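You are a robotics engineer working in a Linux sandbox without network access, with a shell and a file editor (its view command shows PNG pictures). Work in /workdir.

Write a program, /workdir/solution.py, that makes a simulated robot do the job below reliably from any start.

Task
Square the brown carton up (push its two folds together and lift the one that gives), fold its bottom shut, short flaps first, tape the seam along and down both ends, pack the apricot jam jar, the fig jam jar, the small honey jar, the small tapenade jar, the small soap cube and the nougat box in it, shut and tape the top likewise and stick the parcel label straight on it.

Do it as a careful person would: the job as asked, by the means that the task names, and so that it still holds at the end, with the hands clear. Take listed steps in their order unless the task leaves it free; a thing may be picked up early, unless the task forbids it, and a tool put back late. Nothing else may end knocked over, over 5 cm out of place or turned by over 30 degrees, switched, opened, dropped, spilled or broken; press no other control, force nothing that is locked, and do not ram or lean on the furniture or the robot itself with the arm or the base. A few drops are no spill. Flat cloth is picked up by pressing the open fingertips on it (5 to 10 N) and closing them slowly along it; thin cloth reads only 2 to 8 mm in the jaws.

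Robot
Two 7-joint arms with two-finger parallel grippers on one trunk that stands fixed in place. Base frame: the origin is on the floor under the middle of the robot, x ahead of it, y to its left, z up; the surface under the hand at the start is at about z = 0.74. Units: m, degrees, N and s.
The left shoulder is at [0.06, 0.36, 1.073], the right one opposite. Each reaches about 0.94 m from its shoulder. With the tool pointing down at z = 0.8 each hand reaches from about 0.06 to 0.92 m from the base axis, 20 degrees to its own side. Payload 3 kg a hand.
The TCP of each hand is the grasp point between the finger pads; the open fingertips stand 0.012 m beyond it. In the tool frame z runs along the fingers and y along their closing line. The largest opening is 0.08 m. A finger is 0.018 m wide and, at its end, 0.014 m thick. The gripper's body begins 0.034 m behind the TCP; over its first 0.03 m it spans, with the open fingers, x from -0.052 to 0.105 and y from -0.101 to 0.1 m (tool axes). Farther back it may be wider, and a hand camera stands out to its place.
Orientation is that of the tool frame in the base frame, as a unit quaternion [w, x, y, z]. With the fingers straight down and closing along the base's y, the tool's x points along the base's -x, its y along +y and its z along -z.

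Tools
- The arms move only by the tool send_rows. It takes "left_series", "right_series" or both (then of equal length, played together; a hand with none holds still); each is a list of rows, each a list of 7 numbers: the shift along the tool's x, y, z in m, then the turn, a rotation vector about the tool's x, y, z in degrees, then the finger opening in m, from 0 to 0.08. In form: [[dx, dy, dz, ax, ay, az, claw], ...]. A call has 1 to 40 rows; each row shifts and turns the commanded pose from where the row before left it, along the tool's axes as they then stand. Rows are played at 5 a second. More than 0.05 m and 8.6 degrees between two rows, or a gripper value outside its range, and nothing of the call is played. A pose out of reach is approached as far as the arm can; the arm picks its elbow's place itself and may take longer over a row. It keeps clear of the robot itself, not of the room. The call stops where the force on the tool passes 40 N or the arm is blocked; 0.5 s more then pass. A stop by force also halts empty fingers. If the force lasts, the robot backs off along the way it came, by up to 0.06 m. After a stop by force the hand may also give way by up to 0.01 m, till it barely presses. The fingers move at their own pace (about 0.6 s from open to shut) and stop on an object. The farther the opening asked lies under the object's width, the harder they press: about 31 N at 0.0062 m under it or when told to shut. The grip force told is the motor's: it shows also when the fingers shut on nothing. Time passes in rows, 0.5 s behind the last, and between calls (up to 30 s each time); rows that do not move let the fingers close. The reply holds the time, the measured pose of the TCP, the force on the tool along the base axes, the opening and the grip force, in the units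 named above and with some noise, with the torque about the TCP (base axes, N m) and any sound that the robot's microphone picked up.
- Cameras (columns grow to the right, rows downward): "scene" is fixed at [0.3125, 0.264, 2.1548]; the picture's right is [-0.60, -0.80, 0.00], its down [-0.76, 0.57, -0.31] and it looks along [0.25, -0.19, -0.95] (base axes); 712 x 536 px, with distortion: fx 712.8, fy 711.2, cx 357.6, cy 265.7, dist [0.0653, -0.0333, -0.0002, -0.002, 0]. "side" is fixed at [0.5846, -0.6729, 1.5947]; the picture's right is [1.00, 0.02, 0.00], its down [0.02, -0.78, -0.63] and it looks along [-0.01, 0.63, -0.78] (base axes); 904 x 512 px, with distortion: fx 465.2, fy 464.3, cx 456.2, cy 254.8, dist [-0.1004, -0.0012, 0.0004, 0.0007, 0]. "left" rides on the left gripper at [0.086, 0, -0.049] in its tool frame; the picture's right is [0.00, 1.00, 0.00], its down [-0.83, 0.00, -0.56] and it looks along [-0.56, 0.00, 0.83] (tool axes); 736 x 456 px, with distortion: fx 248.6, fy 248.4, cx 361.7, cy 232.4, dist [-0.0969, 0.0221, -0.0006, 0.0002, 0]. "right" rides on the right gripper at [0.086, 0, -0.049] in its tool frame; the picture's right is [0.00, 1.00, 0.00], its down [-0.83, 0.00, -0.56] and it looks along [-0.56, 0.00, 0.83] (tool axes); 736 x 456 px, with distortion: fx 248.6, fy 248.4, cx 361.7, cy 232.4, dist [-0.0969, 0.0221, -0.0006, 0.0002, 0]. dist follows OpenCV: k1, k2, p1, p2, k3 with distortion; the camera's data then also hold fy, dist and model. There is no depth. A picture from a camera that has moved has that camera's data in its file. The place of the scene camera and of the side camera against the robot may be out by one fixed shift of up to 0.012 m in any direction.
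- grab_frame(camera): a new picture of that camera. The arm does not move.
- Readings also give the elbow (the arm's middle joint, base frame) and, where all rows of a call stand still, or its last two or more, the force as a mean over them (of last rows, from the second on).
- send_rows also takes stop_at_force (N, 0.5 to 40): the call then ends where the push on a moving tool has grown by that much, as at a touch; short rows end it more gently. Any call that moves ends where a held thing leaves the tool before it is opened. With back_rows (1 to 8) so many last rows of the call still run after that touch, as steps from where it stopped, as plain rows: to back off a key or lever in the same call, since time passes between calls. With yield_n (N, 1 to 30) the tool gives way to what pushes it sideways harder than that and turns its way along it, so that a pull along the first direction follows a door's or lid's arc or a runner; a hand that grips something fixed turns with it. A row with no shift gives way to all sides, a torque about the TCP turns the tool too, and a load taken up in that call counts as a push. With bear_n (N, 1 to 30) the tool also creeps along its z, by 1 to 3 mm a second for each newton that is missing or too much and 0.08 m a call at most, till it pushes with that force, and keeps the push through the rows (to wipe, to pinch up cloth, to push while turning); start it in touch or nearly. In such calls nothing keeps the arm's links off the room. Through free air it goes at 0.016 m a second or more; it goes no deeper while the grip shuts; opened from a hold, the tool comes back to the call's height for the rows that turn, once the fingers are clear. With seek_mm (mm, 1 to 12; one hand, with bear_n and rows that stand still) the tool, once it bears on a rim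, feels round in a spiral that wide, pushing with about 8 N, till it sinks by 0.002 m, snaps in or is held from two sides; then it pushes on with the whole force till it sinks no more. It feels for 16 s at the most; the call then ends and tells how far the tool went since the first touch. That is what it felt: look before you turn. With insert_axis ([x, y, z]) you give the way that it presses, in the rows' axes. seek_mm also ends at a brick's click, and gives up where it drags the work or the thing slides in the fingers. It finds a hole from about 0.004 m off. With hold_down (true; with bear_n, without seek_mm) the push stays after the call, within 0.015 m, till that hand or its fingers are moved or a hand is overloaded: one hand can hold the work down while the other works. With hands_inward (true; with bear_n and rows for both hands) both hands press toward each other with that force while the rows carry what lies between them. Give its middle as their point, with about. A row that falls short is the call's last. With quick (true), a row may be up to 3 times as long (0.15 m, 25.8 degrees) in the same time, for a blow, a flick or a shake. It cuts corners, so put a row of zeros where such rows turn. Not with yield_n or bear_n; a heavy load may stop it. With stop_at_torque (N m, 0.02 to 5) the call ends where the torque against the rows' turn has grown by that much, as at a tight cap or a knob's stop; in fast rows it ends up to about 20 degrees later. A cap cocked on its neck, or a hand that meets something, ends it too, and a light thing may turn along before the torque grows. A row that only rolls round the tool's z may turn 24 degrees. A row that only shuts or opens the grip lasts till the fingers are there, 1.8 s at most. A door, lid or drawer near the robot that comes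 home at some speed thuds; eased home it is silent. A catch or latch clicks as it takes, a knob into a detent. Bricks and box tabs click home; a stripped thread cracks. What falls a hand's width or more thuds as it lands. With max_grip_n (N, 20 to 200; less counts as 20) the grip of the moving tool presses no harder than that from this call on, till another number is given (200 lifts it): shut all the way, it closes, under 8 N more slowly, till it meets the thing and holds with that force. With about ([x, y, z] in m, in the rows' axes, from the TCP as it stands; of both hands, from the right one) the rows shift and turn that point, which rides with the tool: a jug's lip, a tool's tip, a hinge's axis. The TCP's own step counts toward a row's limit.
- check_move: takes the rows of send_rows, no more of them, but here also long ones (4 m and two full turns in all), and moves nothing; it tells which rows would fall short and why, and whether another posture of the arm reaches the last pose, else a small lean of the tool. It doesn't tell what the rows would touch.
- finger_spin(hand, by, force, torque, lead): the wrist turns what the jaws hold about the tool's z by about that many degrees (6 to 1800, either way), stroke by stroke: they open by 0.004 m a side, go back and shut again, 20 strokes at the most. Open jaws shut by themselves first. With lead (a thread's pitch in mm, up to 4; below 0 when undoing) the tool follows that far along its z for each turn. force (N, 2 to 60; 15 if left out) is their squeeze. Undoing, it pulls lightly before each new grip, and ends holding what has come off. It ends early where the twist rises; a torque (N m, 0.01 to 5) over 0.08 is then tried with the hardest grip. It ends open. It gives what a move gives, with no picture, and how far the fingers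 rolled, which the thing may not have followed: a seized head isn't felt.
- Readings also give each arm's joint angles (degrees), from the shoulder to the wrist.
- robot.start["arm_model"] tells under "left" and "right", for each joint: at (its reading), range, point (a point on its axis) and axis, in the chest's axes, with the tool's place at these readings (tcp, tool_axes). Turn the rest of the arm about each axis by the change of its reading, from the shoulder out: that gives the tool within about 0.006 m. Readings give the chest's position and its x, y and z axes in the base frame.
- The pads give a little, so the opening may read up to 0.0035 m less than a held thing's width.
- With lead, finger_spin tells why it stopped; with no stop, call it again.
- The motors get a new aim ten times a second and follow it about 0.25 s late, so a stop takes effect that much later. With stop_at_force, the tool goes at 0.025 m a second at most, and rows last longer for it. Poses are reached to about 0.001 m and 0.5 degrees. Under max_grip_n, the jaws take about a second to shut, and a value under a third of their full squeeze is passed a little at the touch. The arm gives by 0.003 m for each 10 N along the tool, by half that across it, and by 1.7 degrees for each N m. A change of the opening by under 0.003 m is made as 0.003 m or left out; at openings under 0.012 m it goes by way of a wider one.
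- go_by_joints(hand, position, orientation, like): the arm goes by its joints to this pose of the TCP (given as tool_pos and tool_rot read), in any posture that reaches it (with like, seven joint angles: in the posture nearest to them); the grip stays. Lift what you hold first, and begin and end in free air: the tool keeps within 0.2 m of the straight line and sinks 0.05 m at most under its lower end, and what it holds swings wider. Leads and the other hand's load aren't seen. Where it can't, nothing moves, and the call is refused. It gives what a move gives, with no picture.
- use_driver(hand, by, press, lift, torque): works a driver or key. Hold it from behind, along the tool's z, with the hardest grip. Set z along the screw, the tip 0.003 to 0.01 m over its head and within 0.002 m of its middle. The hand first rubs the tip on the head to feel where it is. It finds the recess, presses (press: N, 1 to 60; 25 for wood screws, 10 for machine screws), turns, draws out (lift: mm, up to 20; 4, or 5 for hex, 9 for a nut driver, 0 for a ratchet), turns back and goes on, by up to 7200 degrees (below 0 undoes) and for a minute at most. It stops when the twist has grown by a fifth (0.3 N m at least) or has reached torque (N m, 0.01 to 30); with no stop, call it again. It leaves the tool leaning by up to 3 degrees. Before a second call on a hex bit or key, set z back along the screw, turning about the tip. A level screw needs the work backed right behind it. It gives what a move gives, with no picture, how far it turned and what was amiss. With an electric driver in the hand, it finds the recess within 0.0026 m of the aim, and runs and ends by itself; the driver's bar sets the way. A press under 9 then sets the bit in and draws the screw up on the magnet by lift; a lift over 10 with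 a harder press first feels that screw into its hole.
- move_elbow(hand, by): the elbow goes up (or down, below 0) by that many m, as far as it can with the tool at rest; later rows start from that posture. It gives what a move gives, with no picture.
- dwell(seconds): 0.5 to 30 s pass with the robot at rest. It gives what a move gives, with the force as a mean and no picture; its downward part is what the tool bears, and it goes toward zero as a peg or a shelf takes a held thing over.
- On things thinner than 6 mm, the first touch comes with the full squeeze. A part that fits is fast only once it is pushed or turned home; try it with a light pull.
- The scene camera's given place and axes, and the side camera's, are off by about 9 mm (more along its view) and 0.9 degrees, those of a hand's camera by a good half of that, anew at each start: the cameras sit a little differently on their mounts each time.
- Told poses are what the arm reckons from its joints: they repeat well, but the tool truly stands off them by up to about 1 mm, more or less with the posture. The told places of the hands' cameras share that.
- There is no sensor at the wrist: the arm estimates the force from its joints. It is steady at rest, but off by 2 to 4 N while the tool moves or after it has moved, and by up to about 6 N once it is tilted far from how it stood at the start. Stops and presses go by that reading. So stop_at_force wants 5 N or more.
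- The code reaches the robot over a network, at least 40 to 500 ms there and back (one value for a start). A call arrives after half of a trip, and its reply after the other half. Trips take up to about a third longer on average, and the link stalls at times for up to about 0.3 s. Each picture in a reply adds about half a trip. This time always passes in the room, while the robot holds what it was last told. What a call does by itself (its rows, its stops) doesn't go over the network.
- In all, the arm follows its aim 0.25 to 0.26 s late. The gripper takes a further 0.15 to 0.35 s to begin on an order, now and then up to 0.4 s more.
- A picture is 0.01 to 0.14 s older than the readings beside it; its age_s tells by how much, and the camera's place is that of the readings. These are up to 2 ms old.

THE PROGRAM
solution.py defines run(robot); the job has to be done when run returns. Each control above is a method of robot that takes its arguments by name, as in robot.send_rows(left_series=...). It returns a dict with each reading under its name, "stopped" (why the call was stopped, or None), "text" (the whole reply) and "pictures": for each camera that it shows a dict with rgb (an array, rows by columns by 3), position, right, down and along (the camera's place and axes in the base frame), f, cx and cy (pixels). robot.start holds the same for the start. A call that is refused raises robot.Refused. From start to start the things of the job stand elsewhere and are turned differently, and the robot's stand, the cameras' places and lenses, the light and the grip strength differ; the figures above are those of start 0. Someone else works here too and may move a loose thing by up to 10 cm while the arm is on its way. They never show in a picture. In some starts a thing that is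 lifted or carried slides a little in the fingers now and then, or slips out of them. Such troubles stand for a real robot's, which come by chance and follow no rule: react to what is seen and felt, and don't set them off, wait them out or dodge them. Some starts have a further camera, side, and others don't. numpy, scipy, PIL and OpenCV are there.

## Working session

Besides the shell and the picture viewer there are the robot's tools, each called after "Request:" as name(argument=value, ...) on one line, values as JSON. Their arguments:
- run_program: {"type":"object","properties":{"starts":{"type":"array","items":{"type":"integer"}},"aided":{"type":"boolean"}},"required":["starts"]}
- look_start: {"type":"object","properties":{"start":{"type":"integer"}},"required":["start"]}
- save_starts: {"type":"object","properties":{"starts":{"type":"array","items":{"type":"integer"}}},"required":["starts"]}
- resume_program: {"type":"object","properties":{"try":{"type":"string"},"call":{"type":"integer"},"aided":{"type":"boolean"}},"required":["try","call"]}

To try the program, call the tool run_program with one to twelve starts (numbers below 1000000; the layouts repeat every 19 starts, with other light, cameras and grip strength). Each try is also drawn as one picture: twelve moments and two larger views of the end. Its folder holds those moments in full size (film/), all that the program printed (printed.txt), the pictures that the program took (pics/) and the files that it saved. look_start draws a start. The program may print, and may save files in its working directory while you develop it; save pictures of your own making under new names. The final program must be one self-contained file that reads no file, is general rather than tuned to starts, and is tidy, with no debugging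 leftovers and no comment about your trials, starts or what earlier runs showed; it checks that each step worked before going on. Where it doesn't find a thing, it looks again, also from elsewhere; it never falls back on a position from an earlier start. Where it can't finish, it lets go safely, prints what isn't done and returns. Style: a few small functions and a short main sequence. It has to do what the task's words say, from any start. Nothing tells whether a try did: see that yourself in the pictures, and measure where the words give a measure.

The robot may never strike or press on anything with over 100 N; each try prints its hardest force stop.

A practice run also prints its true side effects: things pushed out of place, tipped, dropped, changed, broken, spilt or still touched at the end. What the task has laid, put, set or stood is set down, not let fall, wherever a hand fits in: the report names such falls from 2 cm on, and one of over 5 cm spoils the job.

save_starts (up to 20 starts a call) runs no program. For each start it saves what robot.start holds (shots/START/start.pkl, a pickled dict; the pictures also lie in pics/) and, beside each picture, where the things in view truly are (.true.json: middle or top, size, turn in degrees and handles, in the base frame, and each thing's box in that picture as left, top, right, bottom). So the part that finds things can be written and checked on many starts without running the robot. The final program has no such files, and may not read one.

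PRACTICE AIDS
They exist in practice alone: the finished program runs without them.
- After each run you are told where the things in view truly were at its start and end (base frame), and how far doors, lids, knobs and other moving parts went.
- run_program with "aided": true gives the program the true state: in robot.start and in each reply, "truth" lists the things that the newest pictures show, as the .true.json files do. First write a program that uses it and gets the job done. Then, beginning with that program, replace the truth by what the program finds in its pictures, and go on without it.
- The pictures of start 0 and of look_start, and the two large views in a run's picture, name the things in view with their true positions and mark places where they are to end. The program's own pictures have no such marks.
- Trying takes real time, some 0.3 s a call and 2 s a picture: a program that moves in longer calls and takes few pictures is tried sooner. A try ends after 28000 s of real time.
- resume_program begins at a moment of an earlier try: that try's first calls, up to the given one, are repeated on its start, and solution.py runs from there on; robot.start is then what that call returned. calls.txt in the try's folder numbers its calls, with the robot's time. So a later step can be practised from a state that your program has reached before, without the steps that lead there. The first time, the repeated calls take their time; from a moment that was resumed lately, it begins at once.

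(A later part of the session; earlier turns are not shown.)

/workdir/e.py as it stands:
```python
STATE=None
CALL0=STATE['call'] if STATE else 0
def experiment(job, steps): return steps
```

```bash
cd /workdir && wc -l src/*.py e.py && cat src/a_core.py
```

```text
  190 src/a_core.py
  242 src/b_eye.py
  410 src/c_box.py
  234 src/d_job.py
   81 src/y_dev.py
    3 e.py
 1160 total
"""Erect a carton, tape its bottom, pack six goods, tape its top and label it."""
from collections import namedtuple
from contextlib import contextmanager, suppress
from functools import partial
from itertools import combinations, product

import cv2
import numpy as np
from scipy.optimize import least_squares
from scipy.spatial.transform import Rotation

X, Y, Z = np.eye(3)
HANDS = ('left', 'right')
SIDES = {'left': Y, 'right': -Y}
TABLE = 0.74


class Failed(Exception):
    """A move or a step did not work."""


# ---------------------------------------------------------------- geometry

def vec(*values):
    return np.array(values, float)


def unit(v):
    return np.asarray(v, float) / np.linalg.norm(v)


def sin(degrees):
    return np.sin(np.radians(degrees))


def cos(degrees):
    return np.cos(np.radians(degrees))


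def arc(first, last, step=15.0):
    return np.linspace(first, last, int(np.ceil(np.abs(last - first).max() / step)) + 1)


def turn(axis, degrees):
    return Rotation.from_rotvec(unit(axis) * np.radians(degrees)).as_matrix()


def frame(z, x):
    return np.column_stack([x, np.cross(z, x), z])


def down(yaw=0.0):
    """Fingers straight down; at yaw 0 the camera is on the robot's side."""
    return turn(Z, yaw) @ frame(-Z, -X)


def lean(side, degrees, camera=1):
    """Hand leaning toward `side`, its camera on the upper (1) or lower (-1) side."""
    return frame(-side * sin(degrees) - Z * cos(degrees),
                 camera * (Z * sin(degrees) - side * cos(degrees)))


def touch(point, normal, rot, claw, gap=0.0):
    """Hand pose whose fingertips stand `gap` off the plane through `point`."""
    reach = abs(rot[:, 0] @ normal) * 0.009 + abs(rot[:, 1] @ normal) * (claw / 2 + 0.014)
    return point + (gap + reach) * normal - 0.012 * rot[:, 2], rot, claw


# ---------------------------------------------------------------- motion

class Arms:
    """Moves both hands through waypoints (position, rotation, opening); None keeps a value."""

    def __init__(self, robot):
        self.robot, self.reading = robot, robot.start
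        self.aim = {h: self.pose(h) for h in HANDS}
        self.claw = {h: min(0.08, max(0.0, self.width(h))) for h in HANDS}
        self.errors, self.views = {h: np.zeros(6) for h in HANDS}, {}

    def call(self, control, **arguments):
        try:
            self.reading, self.views = getattr(self.robot, control)(**arguments), {}
        except self.robot.Refused as refusal:
            self.aim = {h: self.pose(h) for h in HANDS}
            raise Failed(refusal) from None
        return self.reading

    def pose(self, hand):
        w, x, y, z = self.reading[hand + '_tool_rot']
        return vec(*self.reading[hand + '_tool_pos']), Rotation.from_quat([x, y, z, w]).as_matrix()

    def width(self, hand):
        return self.reading[hand + '_width']

    def rows(self, paths, step, twist):
        rows = {h: [] for h in paths}
        for k in range(max(map(len, paths.values()))):
            legs, count = {}, 1
            for hand, path in paths.items():
                old = (*self.aim[hand], self.claw[hand])
                asked = (*(path[k] if k < len(path) else ()), None, None, None)
                pos, rot, claw = (o if a is None else a for o, a in zip(old, asked))
                spin = Rotation.from_matrix(old[1].T @ rot).as_rotvec()
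                legs[hand] = old[1], pos - old[0], spin, claw
                size = max(np.linalg.norm(pos - old[0]) / step, np.degrees(np.linalg.norm(spin)) / twist)
                count = max(count, int(np.ceil(size - 1e-6)))
                self.aim[hand], self.claw[hand] = (pos, rot), claw
            for hand, (rot, shift, spin, claw) in legs.items():
                for i in range(count):
                    axes = rot @ Rotation.from_rotvec(spin * i / count).as_matrix()
                    rows[hand].append(np.r_[axes.T @ shift / count, np.degrees(spin) / count, claw].tolist())
        return rows

    def move(self, paths, step=0.04, twist=8.0, **options):
        """Plays the paths; returns True where a stop that was asked for ended them."""
        paths = {h: p if isinstance(p, list) else [p] for h, p in paths.items()}
        rows = self.rows(paths, step, twist)
        for first in range(0, len(rows[next(iter(rows))]), 40):
            series = {h + '_series': r[first:first + 40] for h, r in rows.items()}
            stopped = self.call('send_rows', **series, **options)['stopped']
            if stopped or 'out of reach' in self.reading['text']:
                self.aim.update({h: self.pose(h) for h in paths})
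                if stopped and 'stop_at_force' in options and 'left the tool' not in stopped:
                    return True
                raise Failed(stopped or 'a pose was out of reach')
        return False

    def follow(self, steps, step=0.04, twist=8.0):
        self.move({h: [poses[h] for poses in steps] for h in HANDS}, step, twist)

    def go(self, hand, pos=None, rot=None, claw=None, **options):
        return self.move({hand: (pos, rot, claw)}, **options)

    def shift(self, hand, by, **options):
        return self.go(hand, self.aim[hand][0] + by, **options)

    def grip(self, hand, claw):
        self.move({hand: [(None, None, claw), (), (), ()]})
        return self.width(hand)

    def park(self, spots):
        """Brings the hands up to the spots, fingers down and open, and the arms into their usual posture."""
        paths = {}
        for hand, spot in spots.items():
            pos, rot = self.aim[hand]
            paths[hand] = [(vec(*pos[:2], max(pos[2], min(pos[2] + 0.06, spot[2]))),)]
            if rot[0, 0] > 0.5:
                paths[hand].append((spot, lean(SIDES[hand], 0, -1)))
            paths[hand].append((spot, down(), 0.08))
        self.move(paths)
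        for hand in spots:
            self.posture(hand, (15, -15, 0, 135, 0, 60, 15))

    def posture(self, hand, joints, pos=None, rot=None):
        """Brings the arm into the posture nearest to these joint angles, with the hand where it is or at a new pose."""
        if pos is not None:
            self.aim[hand] = pos, rot
        elif np.abs(vec(*self.reading[hand + '_joint angles']) - joints).max() < 50:
            return
        pos, rot = self.aim[hand]
        self.call('go_by_joints', hand=hand, position=pos.tolist(), like=list(joints),
                  orientation=np.roll(Rotation.from_matrix(rot).as_quat(), 1).tolist())

    def home(self, *hands):
        self.park({h: vec(0.45, 0, 1.08) + 0.28 * SIDES[h] for h in hands or HANDS})

    def let_go(self, *hands):
        """Sets down what the hands hold, opens them and lifts them clear."""
        for hand in hands or HANDS:
            self.aim[hand] = self.pose(hand)
            if self.reading[hand + '_grasp_force'] > 5 and self.width(hand) > 0.001:
                with suppress(Failed):
                    self.go(hand, vec(*self.aim[hand][0][:2], TABLE + 0.02), stop_at_force=8)
            with suppress(Failed):
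                self.grip(hand, min(0.08, self.width(hand) + 0.02))
                self.shift(hand, 0.09 * Z - 0.04 * self.aim[hand][1][:, 2], step=0.02)

    @contextmanager
    def trying(self, *hands):
        """Lets go where a move fails; the look that follows tells how things stand."""
        try:
            yield
        except Failed as trouble:
            print('Trouble:', trouble)
            self.let_go(*hands)

    def view(self, hand):
        if hand not in self.views:
            self.views[hand] = View(self.robot.grab_frame(camera=hand)['pictures'][hand], self.errors[hand])
        return self.views[hand]
```

```bash
cd /workdir && cat src/b_eye.py
```

```text
# ---------------------------------------------------------------- cameras

# logarithms of red over green, green over blue, and green
COLOURS = {'white': (0.05, 0.04, 5.2), 'black': (0.1, 0.03, 3.6), 'steel': (0.08, 0.05, 4.9), 'slate': (-0.02, -0.06, 4.0),
           'green': (-0.5, 0.38, 4.5), 'olive': (0.03, 0.58, 4.65), 'purple': (0.44, -0.4, 3.9),
           'orange': (0.58, 1.0, 4.45), 'yellow': (0.25, 1.0, 4.85)}


class View:
    """A picture with its camera, whose place on its mount is put right by `error` (shift, turn)."""

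    def __init__(self, picture, error=np.zeros(6)):
        told = Rotation.from_matrix(np.column_stack([picture[k] for k in ('right', 'down', 'along')]))
        self.place = picture['position'] + told.apply(error[:3])
        self.axes = (told * Rotation.from_rotvec(error[3:])).as_matrix()
        self.focus = vec(picture['f'], picture.get('fy', picture['f']))
        self.centre, self.dist = vec(picture['cx'], picture['cy']), vec(*picture.get('dist', [0] * 5))
        self.picture, self.rgb, self.maps = picture, np.asarray(picture['rgb'], np.uint8), {}

    def pixels(self, points):
        local = (points - self.place) @ self.axes
        depth = np.maximum(local[..., 2], 1e-3)
        x, y = local[..., 0] / depth, local[..., 1] / depth
        k1, k2, p1, p2, k3 = self.dist
        r2 = np.minimum(x * x + y * y, 5)
        scale = 1 + r2 * (k1 + r2 * (k2 + r2 * k3)) + 2 * (p1 * y + p2 * x)
        return (np.stack([x * scale + p2 * r2, y * scale + p1 * r2], -1) * self.focus + self.centre).astype(np.float32)

    def on_table(self, pixels):
        plain = (np.reshape(pixels, (-1, 1, 2)).astype(float) - self.centre) / self.focus
        plain = cv2.undistortPointsIter(plain, np.eye(3), self.dist, None, None, (3, 20, 1e-9))[:, 0]
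        rays = np.c_[plain, np.ones(len(plain))] @ self.axes.T
        return self.place + rays * (TABLE - self.place[2]) / rays[:, 2:]

    def feature(self, kind):
        """Per pixel: its likeness to a colour, or for 'edge' the clearness of an edge as a vector at twice its angle."""
        red, green, blue = cv2.split(np.log(cv2.GaussianBlur(self.rgb.astype(np.float32), (0, 0), 0.7) + 12))
        if kind in COLOURS:
            tones = np.dstack([red - green, np.minimum(green - blue, 1), green])
            return np.exp(-(((tones - COLOURS[kind]) / (0.2, 0.3, 0.9)) ** 2).sum(2)).astype(np.float32)
        gy, gx = np.gradient(np.dstack([0.3 * red + 0.5 * green + 0.2 * blue, 2 * (red - green), green - blue]), axis=(0, 1))
        strength = (gx * gx + gy * gy).sum(2, keepdims=True)
        return np.dstack([(gx * gx - gy * gy).sum(2), (2 * gx * gy).sum(2)]) / (strength + 0.001)

    def read(self, kind, pixels, blur=1):
        if (kind, blur) not in self.maps:
            self.maps[kind, blur] = cv2.GaussianBlur(self.feature(kind), (0, 0), blur)
        return cv2.remap(self.maps[kind, blur], pixels, None, cv2.INTER_LINEAR)


def table_features(view):
    """Features of the picture as seen from straight above: their places, pixels and marks."""
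    steps = np.arange(-0.32, 0.32, 0.001)
    grid = np.stack(np.broadcast_arrays(0.64 + steps[:, None], 0.28 * np.sign(view.place[1]) + steps, TABLE), -1)
    plan = cv2.remap(np.ascontiguousarray(view.rgb[..., 1]), view.pixels(grid), None, cv2.INTER_LINEAR)
    points, marks = cv2.SIFT_create(3000, contrastThreshold=0.008, enable_precise_upscale=True).detectAndCompute(plan, None)
    places = grid[0, 0] + 0.001 * np.array([(p.pt[1], p.pt[0], 0) for p in points])
    return places, view.pixels(places), marks


def mount_error(pictures):
    """The shift and turn of a hand's camera that make its pictures agree with each other."""
    pairs = []
    for (i, a), (j, b) in combinations(enumerate(table_features(View(p)) for p in pictures), 2):
        near = (np.abs(a[0][:, None, :2] - b[0][:, :2]).max(2) < 0.05).astype(np.uint8)
        same = [m[0] for m in cv2.BFMatcher().knnMatch(a[2], b[2], 2, near)
                if len(m) == 2 and m[0].distance < 0.7 * m[1].distance]
        if same:
            pairs.append((i, j, a[1][[m.queryIdx for m in same]], b[1][[m.trainIdx for m in same]]))

    def misses(error, flatness):
        views, out = [View(p, error) for p in pictures], [0.1 * error]
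        for i, j, a, b in pairs:
            a, b, base = views[i].on_table(a), views[j].on_table(b), views[i].place - views[j].place
            way = base - (a - views[i].place) * base[2] / (TABLE - views[i].place[2])
            way /= np.linalg.norm(way, axis=1, keepdims=True)       # a feature above the table misses only this way
            out += [np.cross(a - b, way)[:, 2], flatness * ((a - b) * way).sum(1)]
        return np.concatenate(out)

    error = np.zeros(6)
    for scale, flatness in ((0.003, 0), (0.001, 0), (0.0006, 0.5)):
        error = least_squares(misses, error, loss='arctan', f_scale=scale, args=(flatness,)).x
    return error


# ---------------------------------------------------------------- fitting shapes to pictures

# short strokes along a thing's edges, points of known colour, panels (corner, side, side) that may hide strokes
Shape = namedtuple('Shape', 'lines spots panels', defaults=({}, ()))
CLEAR, FAIR = 0.55, 0.35        # how well a shape has to match: one with colours, one without


def placed(points, poses):
    """The points of a shape at each of the poses (x, y, yaw)."""
    x, y, yaw = np.reshape(poses, (-1, 3)).T[..., None]
    u, v, z = np.reshape(points, (-1, 3)).T
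    return np.stack(np.broadcast_arrays(x + u * cos(yaw) - v * sin(yaw), y + u * sin(yaw) + v * cos(yaw), z), -1)


def strokes(*lines):
    """Cuts lines, each given by its corners, into short strokes."""
    out = []
    for corners in lines:
        for a, b in zip(corners, corners[1:]):
            points = np.linspace(a, b, int(np.linalg.norm(b - a) / 0.008) + 2)
            out.append(np.stack([points[:-1], points[1:]], 1))
    return np.vstack(out)


def ring(x, y, z, radius, first=0, last=360):
    return np.array([(x + radius * cos(a), y + radius * sin(a), z) for a in arc(first, last)])


def oblong(half_x, half_y, z):
    return np.array([(u * half_x, v * half_y, z) for u, v in ((1, 1), (-1, 1), (-1, -1), (1, -1), (1, 1))])


def of_panels(panels):
    return Shape(strokes(*([o, o + a, o + a + b, o + b, o] for o, a, b in panels)), panels=panels)


def in_sight(shape, pose, view):
    """The strokes that none of the shape's panels hides."""
    eye = turn(Z, -pose[2]) @ (view.place - vec(*pose[:2], 0))
    middles, seen = shape.lines.mean(1), np.ones(len(shape.lines), bool)
    for origin, a, b in shape.panels:
        local = np.linalg.inv(np.column_stack([a, b, unit(np.cross(a, b))]))
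        near, far = local @ (eye - origin), (middles - origin) @ local.T
        hit = near + (far - near) * near[2] / (near[2] - far[:, 2:] + 1e-9)
        seen &= (far[:, 2] * np.sign(near[2]) > -0.004) | (np.abs(hit[:, :2] - 0.5).max(1) > 0.5)
    return shape.lines[seen]


def clarity(view, lines, poses, blur):
    """How well the picture's edges follow each of the strokes at each of the poses, from -1 to 1."""
    ends = view.pixels(placed(lines, poses))
    u, v = np.moveaxis(ends[:, 1::2] - ends[:, ::2], -1, 0)
    edge = view.read('edge', (ends[:, 1::2] + ends[:, ::2]) / 2, blur)
    return (edge[..., 0] * (v * v - u * u) - edge[..., 1] * 2 * u * v) / (u * u + v * v + 1e-6)


def fit(views, shape, guess, spans):
    """The pose within `spans` of the guess at which the shape matches the views best, and how well it does."""
    sights = [(view, in_sight(shape, guess, view)) for view in views]

    def merit(poses, blur, skip=1):
        out = []
        for part in np.array_split(poses, len(poses) // 1000 + 1):
            edges = np.hstack([clarity(view, lines[::skip], part, blur) for view, lines in sights]).mean(1)
            colours = [np.mean([view.read(colour, view.pixels(placed(points, part)), blur).mean(1) for view in views], 0)
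                       for colour, points in shape.spots.items()]
            out.append(np.prod([np.maximum(edges, 0), *colours], 0) ** (1 / (1 + len(colours))))
        return np.concatenate(out)

    pitch = vec(0.007, 0.007, 0.8 / np.abs(shape.lines[..., :2]).max() ** 0.9)
    poses = guess + np.array(list(product(*(p * np.arange(-(s // p), s // p + 1) for s, p in zip(spans, pitch)))))
    poses = poses[np.argsort(-merit(poses, 4, sum(len(lines) for _, lines in sights) // 120 + 1))[:60]]
    steps = np.array(list(product((0, -1, 1), repeat=3))) * pitch * np.sign(spans)
    for blur, size in ((2.5, 0.5), (1.5, 0.3), (1, 0.15), (1, 0.1), (1, 0.05), (1, 0.03)):
        around = poses[:, None] + size * steps
        merits = merit(around.reshape(-1, 3), blur).reshape(len(poses), -1)
        order = np.argsort(-merits.max(1))[:len(poses) // 3 + 1]
        poses = around[order, merits[order].argmax(1)]
    return poses[0], merits.max()


# ---------------------------------------------------------------- the shapes of the things

FLAP = 0.07
HALF_LONG, HALF_WIDE = 0.1015, 0.0715      # centre to the middle of a wall
ON_FLAPS, ON_BOTTOM = 0.1665, 0.098        # height of the shut upper face
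TRAY, FEEDER = TABLE + 0.005, TABLE + 0.0755

Good = namedtuple('Good', 'name colour width height grip slot')
GOODS = [Good('apricot jam jar', 'orange', 0.041, 0.058, 0.017, (1, -1)),
         Good('fig jam jar', 'purple', 0.041, 0.058, 0.017, (1, 1)),
         Good('small honey jar', 'yellow', 0.041, 0.058, 0.017, (-1, -1)),
         Good('small tapenade jar', 'black', 0.041, 0.058, 0.017, (-1, 1)),
         Good('small soap cube', 'olive', 0.046, 0.045, 0.014, (0, -1)),
         Good('nougat box', 'white', 0.05, 0.04, 0.012, (0, 1))]


def flat_shape():
    """The upper layer of the flat carton: a short and a long wall with their flaps."""
    panels = []
    for first, width, hinge, z in ((-0.17, 0.14, 0.0445, 0.0085), (-0.03, 0.2, 0.0475, 0.0105)):
        panels.append((vec(first, -hinge, TABLE + z), width * X, 2 * hinge * Y))
        panels += [(vec(first + 0.003, s * hinge, TABLE + z), (width - 0.006) * X, s * FLAP * Y) for s in (-1, 1)]
    return of_panels(panels)


def lying_shape(half_y, half_z, ends):
    """The carton lying open toward the robot, with flaps standing out from these ends."""
    corners, panels = oblong(half_y, half_z, 0)[:, [2, 0, 1]] + (TABLE + half_z) * Z, []
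    for a, b in zip(corners, corners[1:]):
        slot = 0.005 * unit(b - a)
        panels.append((a - 0.047 * X, b - a, 0.094 * X))
        panels += [(a + slot + 0.047 * end * X, b - a - 2 * slot, FLAP * end * X) for end in ends]
    return of_panels(panels)


def box_shape(height, angles):
    """The standing carton with its upper flaps (near, far, left, right) at these angles: 0 is upright, 90 shut."""
    corners = oblong(HALF_LONG + 0.001, HALF_WIDE + 0.001, TABLE + 0.001)
    panels = [(a, b - a, (height - 0.003) * Z) for a, b in zip(corners, corners[1:])]
    for side, angle in zip((-X, X, Y, -Y), angles):
        reach, half, sunk = (HALF_LONG, 0.067, 0.0045) if side[0] else (HALF_WIDE, 0.097, 0.0015)
        edge = half * np.cross(Z, side)
        panels.append((reach * side + (TABLE + height - sunk) * Z - edge, 2 * edge, FLAP * (Z * cos(angle) - side * sin(angle))))
    return of_panels(panels)


def gun_shape(face):
    """The tape gun with its roll up (1) or its steel plate up (-1)."""
    top, mirror = TABLE + 0.058, vec(1, face, 1)
    handle = [np.linspace((-0.15, y, TABLE + 0.038), (-0.045, y, TABLE + 0.038), 12) for y in (-0.027, -0.016, -0.005)]
    if face > 0:
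        lines = [ring(0.035, 0.009, top - 0.003, r) for r in (0.0365, 0.054)]
        spots = {'green': np.vstack([handle[1], ring(0.035, 0.009, top, 0.028)]), 'orange': ring(0.035, 0.009, top, 0.046)}
    else:
        plate = [(-0.038, 0.022), (-0.037, -0.032), (0.099, -0.045), (0.14, -0.055), (0.145, -0.046), (0.063, 0.0255)]
        lines = [np.c_[plate + plate[:1], [top] * 7], ring(0.035, 0.009, top - 0.005, 0.054, 20, 160)]
        spots = {'green': handle[1], 'orange': ring(0.035, 0.009, top - 0.005, 0.046, 40, 140),
                 'steel': ring(0.02, -0.007, top, 0.018)}
    return Shape(strokes(*lines, *handle[::2]) * mirror, {colour: points * mirror for colour, points in spots.items()})


def good_shape(good, floor):
    top, half = floor + good.height, good.width / 2
    if good.slot[0]:
        return Shape(strokes(ring(0, 0, top, half), ring(0, 0, top, 0.016)),
                     {good.colour: ring(0, 0, top, 0.0185), 'white': ring(0, 0, top, 0.012)})
    return Shape(strokes(oblong(half, half, top)), {good.colour: strokes(oblong(half - 0.006, half - 0.006, top))[:, 0]})


def label_shape(z, ground=None):
    spots = {'white': strokes(oblong(0.053, 0.034, z))[:, 0]}
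    if ground:
        spots[ground] = np.array([(x, y, z) for x in (-0.02, 0, 0.02, 0.04) for y in (-0.048, 0.048)])
    return Shape(strokes(oblong(0.057, 0.038, z)), spots)
```

```bash
cd /workdir && cat src/c_box.py
```

```text
# ---------------------------------------------------------------- squaring and turning the carton

LYING = {'flat': flat_shape(), 'tube': lying_shape(0.1025, 0.0725, (-1, 1)), 'on end': lying_shape(0.0725, 0.1025, (-1,))}
UPRIGHT, SHUT = (0,) * 4, (90,) * 4


class Box(namedtuple('Box', 'x y yaw form height', defaults=(0.0,))):
    """The carton: its form is a way of lying or, where it stands, the angles of its flaps. The seam runs `along`."""

    @property
    def shape(self):
        return LYING.get(self.form) or box_shape(self.height, self.form)

    @property
    def along(self):
        return turn(Z, self.yaw) @ X

    @property
    def across(self):
        return turn(Z, self.yaw) @ Y

    def at(self, along=0.0, across=0.0, up=0.0):
        return vec(self.x, self.y, TABLE + self.height + up) + along * self.along + across * self.across

    def hinge(self, side):
        if abs(side @ self.along) > 0.5:
            return self.at(up=-0.0045) + HALF_LONG * side
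        return self.at(up=-0.0015) + HALF_WIDE * side


def raised(poses, by):
    return {h: (p[0] + by * Z, *p[1:]) for h, p in poses.items()}


def free_place(wanted, half, yaw, things, xs):
    """The place near `wanted`, at one of the xs, where an oblong keeps clear of the things (x, y, radius)."""
    def merit(place):
        beyond = np.abs((things[:, :2] - place) @ turn(Z, yaw)[:2, :2]) - half
        room = np.linalg.norm(np.maximum(beyond, 0), axis=1) + np.minimum(beyond.max(1), 0) - things[:, 2]
        return min(room.min(), 0.02) - 0.05 * np.linalg.norm(place - wanted)
    return max((vec(x, y) for x in xs for y in wanted[1] + np.arange(-0.12, 0.121, 0.005)), key=merit)


def drag_flat(arms, flat, goal):
    """Presses on the middle of the flat carton and draws it over the table."""
    hand, middle = 'left' if flat.y > 0 else 'right', flat.at(up=0.0155)
    arms.home()
    arms.move({hand: [(middle + 0.1 * Z,), (middle + 0.013 * Z,)]})
    arms.move({hand: [(middle,), (goal.at(up=0.0155),)]}, 0.01)
    arms.shift(hand, 0.1 * Z)


def at_folds(x, y, yaw, squeeze, angle=2, leans=(12, 12), press=0.0):
    """Both hands at the folds of the carton, which lies flat around (x, y) and is opened by `angle`."""
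    u = turn(Z, yaw) @ X
    fixed = vec(x, y, TABLE + 0.006) - (0.17 - squeeze) * u
    gives = (vec(x, y, TABLE + 0.0078 + 0.14 * sin(angle) - press)
             + (0.03 + 0.14 * cos(angle) + 0.003 * sin(angle) - squeeze) * u)
    left, right = lean(-u, -leans[0], -1), lean(u, -leans[1], -1)
    return {'left': (fixed + left @ vec(0.009, 0, -0.0075), left, 0.05),
            'right': (gives + right @ vec(0.009, 0, -0.001), right, 0.05)}


def slide_flat(arms, flat, place):
    """Takes the flat carton by its folds and slides it to `place`, its folds left and right."""
    arms.follow([raised(at_folds(*flat[:3], -0.012), 0.1)])
    arms.follow([at_folds(*flat[:3], -0.012)], 0.02)
    arms.follow([at_folds(*flat[:3], 0.002)], 0.005)
    arms.follow([at_folds(*pose, 0.002) for pose in np.linspace(flat[:3], (*place, -90), 7)], 0.015, 4)


def open_tube(arms, x, y):
    """Pushes the folds together, lifts the one that gives and bends the tube past square."""
    def opened(angle, shift=0.105, squeeze=0.003, left=-15):
        back = max(0.0, 0.0273 - 0.0655 / np.tan(np.radians(angle)))       # the wall meets the left hand's body
        press = np.interp(angle, (50, 85, 100, 150), (0, 0.008, 0.008, 0.003))
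        leans = left, np.interp(angle, (30, 45, 85), (12, 25, 40))
        poses = at_folds(x, y - shift, -90, squeeze, angle, leans, press)
        poses['left'] = (poses['left'][0] + back * Y + 0.0055 * (left < 0) * Z, *poses['left'][1:])
        return poses

    arms.follow([at_folds(x, y, -90, 0.003), raised(at_folds(x, y, -90, 0.003), 0.02)]
                + [raised(at_folds(x, y, -90, s, leans=(-2, -2)), 0.02) for s in (0.003, 0.009)], 0.003, 4)
    arms.follow([opened(20, 0, 0.006, 10), opened(30, 0, 0.004, 10), opened(38, 0, 0.004, 10)], 0.007)
    arms.follow([opened(38, 0.05, 0.004, 8), opened(45, 0.105, 0.004, 0)], 0.012)
    arms.follow([opened(55, squeeze=0.004)], 0.004)
    arms.follow([opened(a) for a in (65, 75, 85, 93, 100)], 0.008)
    arms.move({'left': [(arms.aim['left'][0] + by,) for by in (vec(0, 0.01, 0.03), vec(0, 0.14, 0.2))]})
    arms.move({'right': [opened(a, squeeze=0.002)['right'] for a in arc(107, 137, 6)]}, 0.012)
    arms.call('dwell', seconds=8)                   # the creases take a while to set
    arms.move({'right': [opened(a, squeeze=0)['right'] for a in arc(130, 80, 10)]}, 0.012)
    arms.shift('right', vec(0, -0.02, 0.08), step=0.02)


def square_up(arms, flat, tube):
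    slide_flat(arms, flat, (tube.x, tube.y + 0.02))
    open_tube(arms, tube.x, tube.y + 0.02)


def pinch_card(arms):
    if not 0.0005 < arms.grip('right', 0.0) < 0.008:
        raise Failed('the fingers did not find the flap')


def stand_up(arms, lying, end):
    """Pinches the upper flap of the lying carton and stands it as `end`, with that flap on top."""
    reach = HALF_WIDE if end.yaw else HALF_LONG
    grasp, target = lying.at(-0.092, 0, 2 * reach + 0.002), end.at(up=0.0435) + reach * X
    level, halfway, upright = (turn(Y, a) @ frame(X, -Y) for a in (0, 45, 90))
    arms.home('left')
    arms.move({'right': [(grasp - 0.03 * X + 0.12 * Z, upright, 0.05), (grasp - 0.06 * X + 0.08 * Z, halfway),
                         (grasp - 0.05 * lying.along, turn(Z, lying.yaw) @ level)]})
    arms.go('right', grasp, step=0.015)
    pinch_card(arms)
    arms.move({'right': [(vec(*grasp[:2], 1.0),), (vec(*(grasp + target)[:2] / 2, 1.03), halfway),
                         (vec(*target[:2], 1.0), upright), (target + 0.02 * Z,)]}, 0.025, 6)
    arms.go('right', target, step=0.006)
    arms.grip('right', 0.03)
    arms.shift('right', 0.08 * Z)


def swing_round(arms, box, end):
    """Pinches the far long flap and turns the standing carton till it stands as `end`."""
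    grasp, target = (b.hinge(-b.across) + (FLAP - 0.025) * Z for b in (box, end))
    arms.home('left')
    arms.move({'right': [(grasp + 0.08 * Z, down(box.yaw), 0.04), (grasp,)]}, 0.03)
    pinch_card(arms)
    arms.move({'right': [(grasp + 0.01 * Z,), (target + 0.01 * Z, down(end.yaw)), (target,)]}, 0.01, 6)
    arms.grip('right', 0.03)
    arms.shift('right', 0.08 * Z)


def tip_over(arms, box, goal):
    """Takes the carton between both hands and stands it on an end, open toward the robot."""
    def poses(corner, roll, gap, yaw=0.0):
        rot = turn(Z, yaw) @ turn(Y, roll - 50)
        return {h: (corner + rot @ (s * (0.0835 + gap) - 0.024 * Z), rot @ lean(s, 8, -1), 0.024)
                for h, s in SIDES.items()}

    start, end = box.at(-0.103), goal.at(0.05, 0, 0.206)
    arms.follow([poses(start + 0.12 * Z, 50, 0.08, box.yaw), poses(start + 0.06 * Z, 0, 0.06, box.yaw)])
    for hand in HANDS:
        arms.posture(hand, (7, 16, 36, 137, -107, 41, 46))
    arms.follow([poses(start + 0.02 * Z, 0, 0.02, box.yaw), poses(start, 0, 0.012, box.yaw)])
    arms.follow([poses(start, 0, -0.004, box.yaw)], 0.004)
    arms.follow([poses(start + (end - start) * r / 90 * (X + Y) + (0.206 * sin(r) + ON_FLAPS * (cos(r) - 1) + 0.02) * Z,
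                       r, -0.004, box.yaw * (1 - r / 90)) for r in arc(0, 90)], 0.02, 5)
    arms.follow([poses(end, 90, -0.004), poses(end, 90, 0.015)], 0.005)
    arms.follow([poses(end + 0.1 * Z - 0.04 * X, 50, 0.06)])


# ---------------------------------------------------------------- flaps

def on_flap(box, side, angle, rot, claw, face=1, gap=0.0):
    """Pose that touches a flap's outer (1) or inner (-1) face. Angle 0 is upright, 90 shut."""
    radius = np.interp(angle, (30, 70), (0.054, 0.04))
    tilt = np.degrees(np.arctan2(rot[:, 2] @ side, -rot[2, 2]))
    edge = box.hinge(side) + FLAP * (Z * cos(angle) - side * sin(angle))
    angle = max(angle, tilt) if face > 0 else min(angle, tilt)      # else its edge meets the finger's side
    outward, normal = Z * cos(angle) - side * sin(angle), face * (side * cos(angle) + Z * sin(angle))
    return touch(edge - (FLAP - radius) * outward, normal, rot, claw, gap + 0.0015)


def bend_pair(arms, box, left, first, last, leans, camera=-1):
    """Bends two opposite flaps, the left hand's toward `left`, to an angle and eases them back to rest.

    `leans` holds how far each hand leans outward at a flap that is spread and at one that is upright.
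    """
    first, last = vec(*first), np.broadcast_to(last, 2)
    face = np.sign(last[0] - first[0])

    def poses(angles, gap=0.0):
        return {h: on_flap(box, s, a, lean(s, np.interp(a, (-50, 0), tilts), camera), 0.06, face, gap)
                for h, s, a, tilts in zip(HANDS, (left, -left), angles, leans)}
    arms.follow([raised(poses(first, 0.018), 0.07), poses(first, 0.018)])
    arms.follow([poses(a) for a in arc(first, last)], 0.01)
    arms.follow([poses(a) for a in arc(last, last - 60 * face)] + [raised(poses(last - 60 * face, 0.01), 0.08)], 0.02)


def bend_long(arms, box, last, leans):
    bend_pair(arms, box, box.across, box.form[2:], last, [leans] * 2)


def bend_short(arms, box, last):
    """Bends the short flaps from the sides or, where the seam points ahead, from the near and the far end."""
    if box.yaw > 45:
        bend_pair(arms, box, box.along, box.form[1::-1], last, [(75, 75)] * 2, 1)
    else:
        arms.move({'left': (box.at(-0.15, 0.15, 0.17), down(0)), 'right': (box.at(0.1, -0.15, 0.17), down(90))})
        bend_pair(arms, box, -box.along, box.form[:2], last, [(10, 28), (0, 14)])


def on_seam(box, up, swing=45, lift=0):
    """Left hand with one finger on the left flap; swung round that finger, the other one comes onto the right flap."""
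    side, fingers = turn(Z, swing) @ box.across, turn(Z, swing) @ box.along
    return touch(box.at(-0.008, 0.029, up) - 0.037 * fingers, Z, turn(side, lift) @ lean(side, 30, -1), 0.06)


def fold_long_flaps(arms, box):
    """Holds the short flaps down and folds the long ones over them; the left hand keeps them shut."""
    holder = lean(box.across, 20)

    def hold(up):
        return touch(box.at(across=0.0085, up=up), Z, holder, 0.08)

    def right(angle, gap=0.0):
        pos, rot, claw = on_flap(box, -box.across, angle, lean(-box.across, 70), 0.02, gap=gap)
        return pos + 0.03 * box.along, rot, claw

    def left(angle, gap=0.0):
        pos, rot, claw = on_flap(box, box.across, angle, lean(box.across, 30, -1), 0.06, gap=gap)
        return pos - 0.045 * box.along, rot, claw

    arms.move({'left': [(box.at(0, 0.1, 0.17), down(), 0.08), hold(0.1)],
               'right': [(box.at(0.03, -0.17, 0.12), down()), right(-30, 0.015)]})
    arms.move({'left': [hold(0.05), hold(-0.0045)]}, 0.008)
    arms.move({'right': [right(a) for a in arc(-30, 60)]}, 0.008)
    arms.shift('left', -0.11 * holder[:, 2], step=0.02)
    arms.move({'left': [(box.at(-0.04, 0.16, 0.15), down()), (box.at(-0.04, 0.15, 0.13), left(0)[1]), left(-30, 0.015)]})
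    arms.move({'left': [left(a) for a in arc(-30, 60)]}, 0.008)
    arms.follow([{'left': left(a), 'right': right(a)} for a in (75, 90)], 0.006)
    arms.move({'left': [on_seam(box, -0.001, swing, 5) for swing in arc(0, 45)] + [on_seam(box, -0.0045)]}, 0.008, 6)
    arms.move({'right': [right(80), (box.at(0.03, -0.15, 0.12),)]}, 0.025)


def leave_seam(arms, box):
    arms.move({'left': [(box.at(0, 0.1, 0.06),), (box.at(-0.05, 0.22, 0.2), lean(Y, 0, -1))]})


# ---------------------------------------------------------------- tape

ROLLER = vec(-0.188, -0.034, 0.0)       # the gun's roller, seen from the hand that holds it
TAB = 0.052                             # how far the roller runs down the end walls


def on_handle(gun, face=1):
    return placed((-0.046 if face > 0 else -0.054, -0.016 * face, TABLE + 0.029), gun)[0, 0], down(gun[2])


def grip_gun(arms, gun, face=1):
    """Takes the handle as deep as the hand gets down; returns by how much that falls short."""
    grasp, rot = on_handle(gun, face)
    arms.move({'right': [(grasp + 0.15 * Z, rot, 0.055), (grasp + 0.045 * Z,)]})
    arms.go('right', grasp, step=0.005, stop_at_force=10)
    short = arms.aim['right'][0][2] - grasp[2]
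    if short > 0.001:
        arms.shift('right', 0.003 * Z)
    if short > 0.016 or abs(arms.grip('right', 0.0) - 0.022) > 0.003:
        raise Failed('the fingers did not find the handle of the tape gun')
    return short


def lay_gun(arms, gun, height):
    """Carries the held gun at this height over the table to the pose `gun` and lays it down."""
    grasp, rot = on_handle(gun)
    over = grasp + height * Z
    arms.move({'right': [(vec(*arms.aim['right'][0][:2], over[2]),), (over, rot), (grasp + 0.025 * Z,)]}, 0.015, 5)
    arms.go('right', grasp, step=0.005, stop_at_force=10)
    arms.grip('right', 0.05)
    arms.shift('right', 0.15 * Z)


def gun_pose(box, along, up, tilt, across=0.0):
    """Hand pose that puts the roller's axle there; `tilt` swings the handle toward the robot."""
    rot = turn(box.across, -tilt) @ frame(box.across, Z)
    return box.at(along, across, up) - rot @ ROLLER, rot


def gun_rising(box, gun):
    """Hand poses that bring the gun upright beside the carton while its nose stays just over the table."""
    grasp, rot = on_handle(gun)
    spin = Rotation.from_matrix(gun_pose(box, 0, 0, -10)[1] @ rot.T).as_rotvec()
    noses = np.linspace(grasp + rot @ ROLLER + 0.035 * Z, (0.66, min(gun[1], box.y - 0.19), TABLE + 0.07), 7)
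    rots = Rotation.from_rotvec(np.linspace(0 * spin, spin, 7)).as_matrix() @ rot
    return [(nose - r @ ROLLER, r) for nose, r in zip(noses, rots)]


def roll(arms, box, points, step=0.008, twist=4.0):
    """Leads the roller through the points; returns how far it is then held back (along, up), 0.45 mm a newton."""
    arms.move({'right': [gun_pose(box, *p) for p in points]}, step, twist)
    (pos, rot), (aim, aim_rot) = arms.pose('right'), arms.aim['right']
    lag = pos - aim + (rot - aim_rot) @ ROLLER
    return vec(lag @ box.along, lag[2], 0)


def press_roller(arms, box, point, way, give, free):
    """Moves the roller from `point` along `way`, and no farther, till the card holds it back by `give`."""
    width, gone, length = arms.width('right'), 0.0, np.linalg.norm(way)
    while True:
        held = (roll(arms, box, [point + gone * unit(way)], 0.004) - free) @ unit(give)
        miss, prised = np.linalg.norm(give) - held, arms.width('right') > width + 0.0004
        if miss < 0.0004 or prised or gone >= length and held > 0.0007:
            return point + gone * unit(way)
        if gone >= length:
            raise Failed('the tape gun finds no card to press on')
        gone = min(length, gone + max(0.8 * miss, 0.001))


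def run_tape(arms, box):
    """Rolls tape up the far wall, along the seam and down the near wall while the left hand holds the flaps."""
    end, flank = HALF_LONG + 0.0015, lean(box.across, 45, -1)
    roll(arms, box, [(end + 0.03, -TAB, -10, -0.125), (end + 0.028, -TAB, -10)], 0.02)
    free = roll(arms, box, [(end + 0.022, -TAB, -10)])
    far = press_roller(arms, box, vec(end + 0.012, -TAB, -10), -0.013 * X, vec(0.0062, 0, 0), free)[0] - 0.001
    roll(arms, box, [(far, -0.002, -10)])
    roll(arms, box, [(far - 0.004 + 0.012 * cos(a), 0.014 * sin(a), -10) for a in (30, 60, 90)], 0.004)
    up = press_roller(arms, box, vec(far - 0.014, 0.011, -10), -0.01 * Y, vec(0, 0.0028, 0), free)[1]
    roll(arms, box, [(end - 0.04, up, -5), (0.036, up, -5)])
    arms.move({'left': [on_seam(box, 0.004)] + [touch(box.at(-0.02, 0.05, z), Z, flank, 0.08) for z in (0.004, -0.004)]}, 0.01, 6)
    roll(arms, box, [(-0.017, up, 0), (-0.047, up, 20), (-0.072, up - 0.001, 40), (0.008 - end, up - 0.001, 55)])
    roll(arms, box, [(-end - 0.004, up + 0.003, 62), (-end - 0.017, 0.012, 70), (-end - 0.026, -0.006, 78)], 0.004)
    free = roll(arms, box, [(-end - 0.021, -0.006, 78)], 0.004)
    near = press_roller(arms, box, vec(-end - 0.014, -0.006, 78), 0.009 * X, vec(-0.0028, -0.0022, 0), free)[0] + 0.001
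    roll(arms, box, [(near, -TAB, 78)], 0.005)
    roll(arms, box, [(near, -TAB, 55), (near - 0.001, -TAB, 46), (near - 0.001, -TAB, 36)], twist=3)     # the blade cuts
    roll(arms, box, [(near - 0.035, -TAB, 36), (near - 0.035, -TAB + 0.01, 30, -0.13)], 0.02)


# ---------------------------------------------------------------- packing

def over_good(good, at, up=0.0):
    end, row = good.slot
    yaw = 0 if end else (at[2] + 135) % 90 - 45
    rot = turn(Z, yaw) @ lean(Y, -10 if row > 0 else 0, -1)     # leaning lifts the camera clear of the left flap
    return vec(*at[:2], TRAY + good.height - good.grip + 0.012 + up), rot, 0.066


def take_good(arms, good, at):
    """Looks at the thing once more from just above it, and takes it."""
    arms.move({'left': [over_good(good, at, 0.13), over_good(good, at, 0.07)]})
    at, merit = fit([arms.view('left')], good_shape(good, TRAY), at, (0.015, 0.015, 0 if good.slot[0] else 10))
    if merit < CLEAR:
        raise Failed(f'the {good.name} is no longer there')
    arms.move({'left': over_good(good, at, 0.03)})
    blocked = arms.move({'left': over_good(good, at)}, 0.005, stop_at_force=10)
    if blocked or abs(arms.grip('left', 0.02) - good.width) > 0.008:
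        raise Failed(f'the fingers did not find the {good.name}')


def put_good(arms, box, good):
    """Stands the held thing in its slot."""
    end, row = good.slot
    tilt = turn(Z, box.yaw) @ turn(Y, -15 * end)    # keeps the outer finger off the end wall
    base = box.at(0.066 * end, 0.003 + 0.033 * row, 0.008 + 0.007 * abs(end) - box.height)
    held, rot, _ = over_good(good, (0, 0, 0))
    target = base + (held[2] - TRAY) * tilt[:, 2]
    if not end:                                     # the hand is as long as the carton and stays above it
        target[2] = box.at(up=-0.033 + 0.003 * (row > 0))[2]
    arms.move({'left': [(vec(*arms.aim['left'][0][:2], 0.94),), (vec(*target[:2], 0.94), tilt @ rot), (target + 0.04 * Z,)]}, 0.025)
    arms.go('left', target, step=0.008)
    arms.grip('left', arms.width('left') + 0.008)
    arms.move({'left': [(target + 0.02 * tilt[:, 2],), (vec(*target[:2], 0.93),)]}, 0.02)


# ---------------------------------------------------------------- label

Pinch = namedtuple('Pinch', 'roll skew at_feeder at_carton')     # how the hand holds the label; the arm's postures
PINCHES = (Pinch(1, 35, (10, 18, -5, 140, -110, 50, 45), (45, 27, 9, 120, -70, 68, 25)),
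           Pinch(-1, 8, (-25, 16, 3, 138, 115, 38, -55), (20, 20, 18, 130, -120, 25, -125)))
LABEL_AT = (-0.008, 0.028)


def on_label(pinch, bend, ahead, pitch, claw=0.0):
    """Hand pose, one finger above the other, that holds the label's end just behind the point where it bends."""
    way = ahead * cos(pitch) - Z * sin(pitch)
    rot = frame(way, pinch.roll * np.cross(ahead, Z)) @ turn(Y, pinch.skew)
    return bend - 0.022 * way - 0.012 * rot[:, 2], rot, claw


def take_label(arms, label):
    """Pinches the end that overhangs the feeder and peels the label off."""
    ahead = turn(Z, label[2]) @ X
    pinch = PINCHES[int(label[2] - np.degrees(np.arctan2(label[1] + 0.36, label[0] - 0.06)) > 12)]
    bend = vec(*label[:2], FEEDER + 0.002) - 0.019 * ahead
    arms.move({'right': on_label(pinch, bend - 0.02 * ahead + 0.2 * Z, ahead, 90, 0.06)})
    arms.posture('right', pinch.at_feeder, *on_label(pinch, bend + 0.15 * Z, ahead, 35)[:2])
    arms.move({'right': on_label(pinch, bend - 0.04 * ahead + 0.028 * Z, ahead, 35, 0.06)})
    arms.move({'right': on_label(pinch, bend, ahead, 35, 0.06)}, 0.01)
    arms.grip('right', 0.0)
    grasp = arms.aim['right'][0]
    arms.move({'right': [(grasp + up * Z + on * ahead,) for up, on in ((0.05, 0.018), (0.13, 0.025), (0.2, 0))]}, 0.008)
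    snap('label_held', 'right')  #D
    return pinch


def lay_label(arms, box, pinch):
    """Sets the free end down, holds it there with the left hand and draws the finger out from under the other end."""
    def hold(along, up, claw=0.0):
        return on_label(pinch, box.at(LABEL_AT[0] + along, LABEL_AT[1], up), box.along, 40, claw)

    def press(along, up, tilt=0):
        return touch(box.at(LABEL_AT[0] + along, LABEL_AT[1], up), Z, lean(box.along, tilt, -1), 0.03)

    arms.posture('right', pinch.at_carton, *hold(0, 0.18)[:2])
    arms.move({'right': hold(0, 0.09)}, 0.02)
    snap('label_over', 'right', 'left')  #D
    arms.move({'right': [hold(-0.001, 0.049), hold(-0.011, 0.035), hold(-0.016, 0.02), hold(-0.018, 0.008)]}, 0.005)
    snap('label_down', 'right', 'left')  #D
    arms.move({'left': [(box.at(0.05, 0.2, 0.17), lean(Y, 0, -1), 0.03), (box.at(0.1, 0.12, 0.14), lean(box.along, 20, -1)),
                        press(0.075, 0.06, 32), press(0.042, 0.012, 32)]})
    arms.move({'left': [press(0.042, -0.005, 32), ()]}, 0.005)
    snap('label_pressed', 'right', 'left')  #D
    arms.grip('right', 0.014)
    arms.move({'right': [hold(-0.045, 0.008, 0.014), hold(-0.07, 0.015, 0.014)]}, 0.005)
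    snap('label_out', 'right', 'left')  #D
    arms.move({'right': [hold(-0.08, 0.12, 0.014), (box.at(-0.1, -0.2, 0.2),)]})
    dabs = [press(along, up) for along in (0.012, -0.012, -0.032, -0.046) for up in (0.012, -0.005, -0.005, 0.012)]
    arms.move({'left': [press(0.042, 0.015, 32), press(0.012, 0.02)] + dabs}, 0.007)
```

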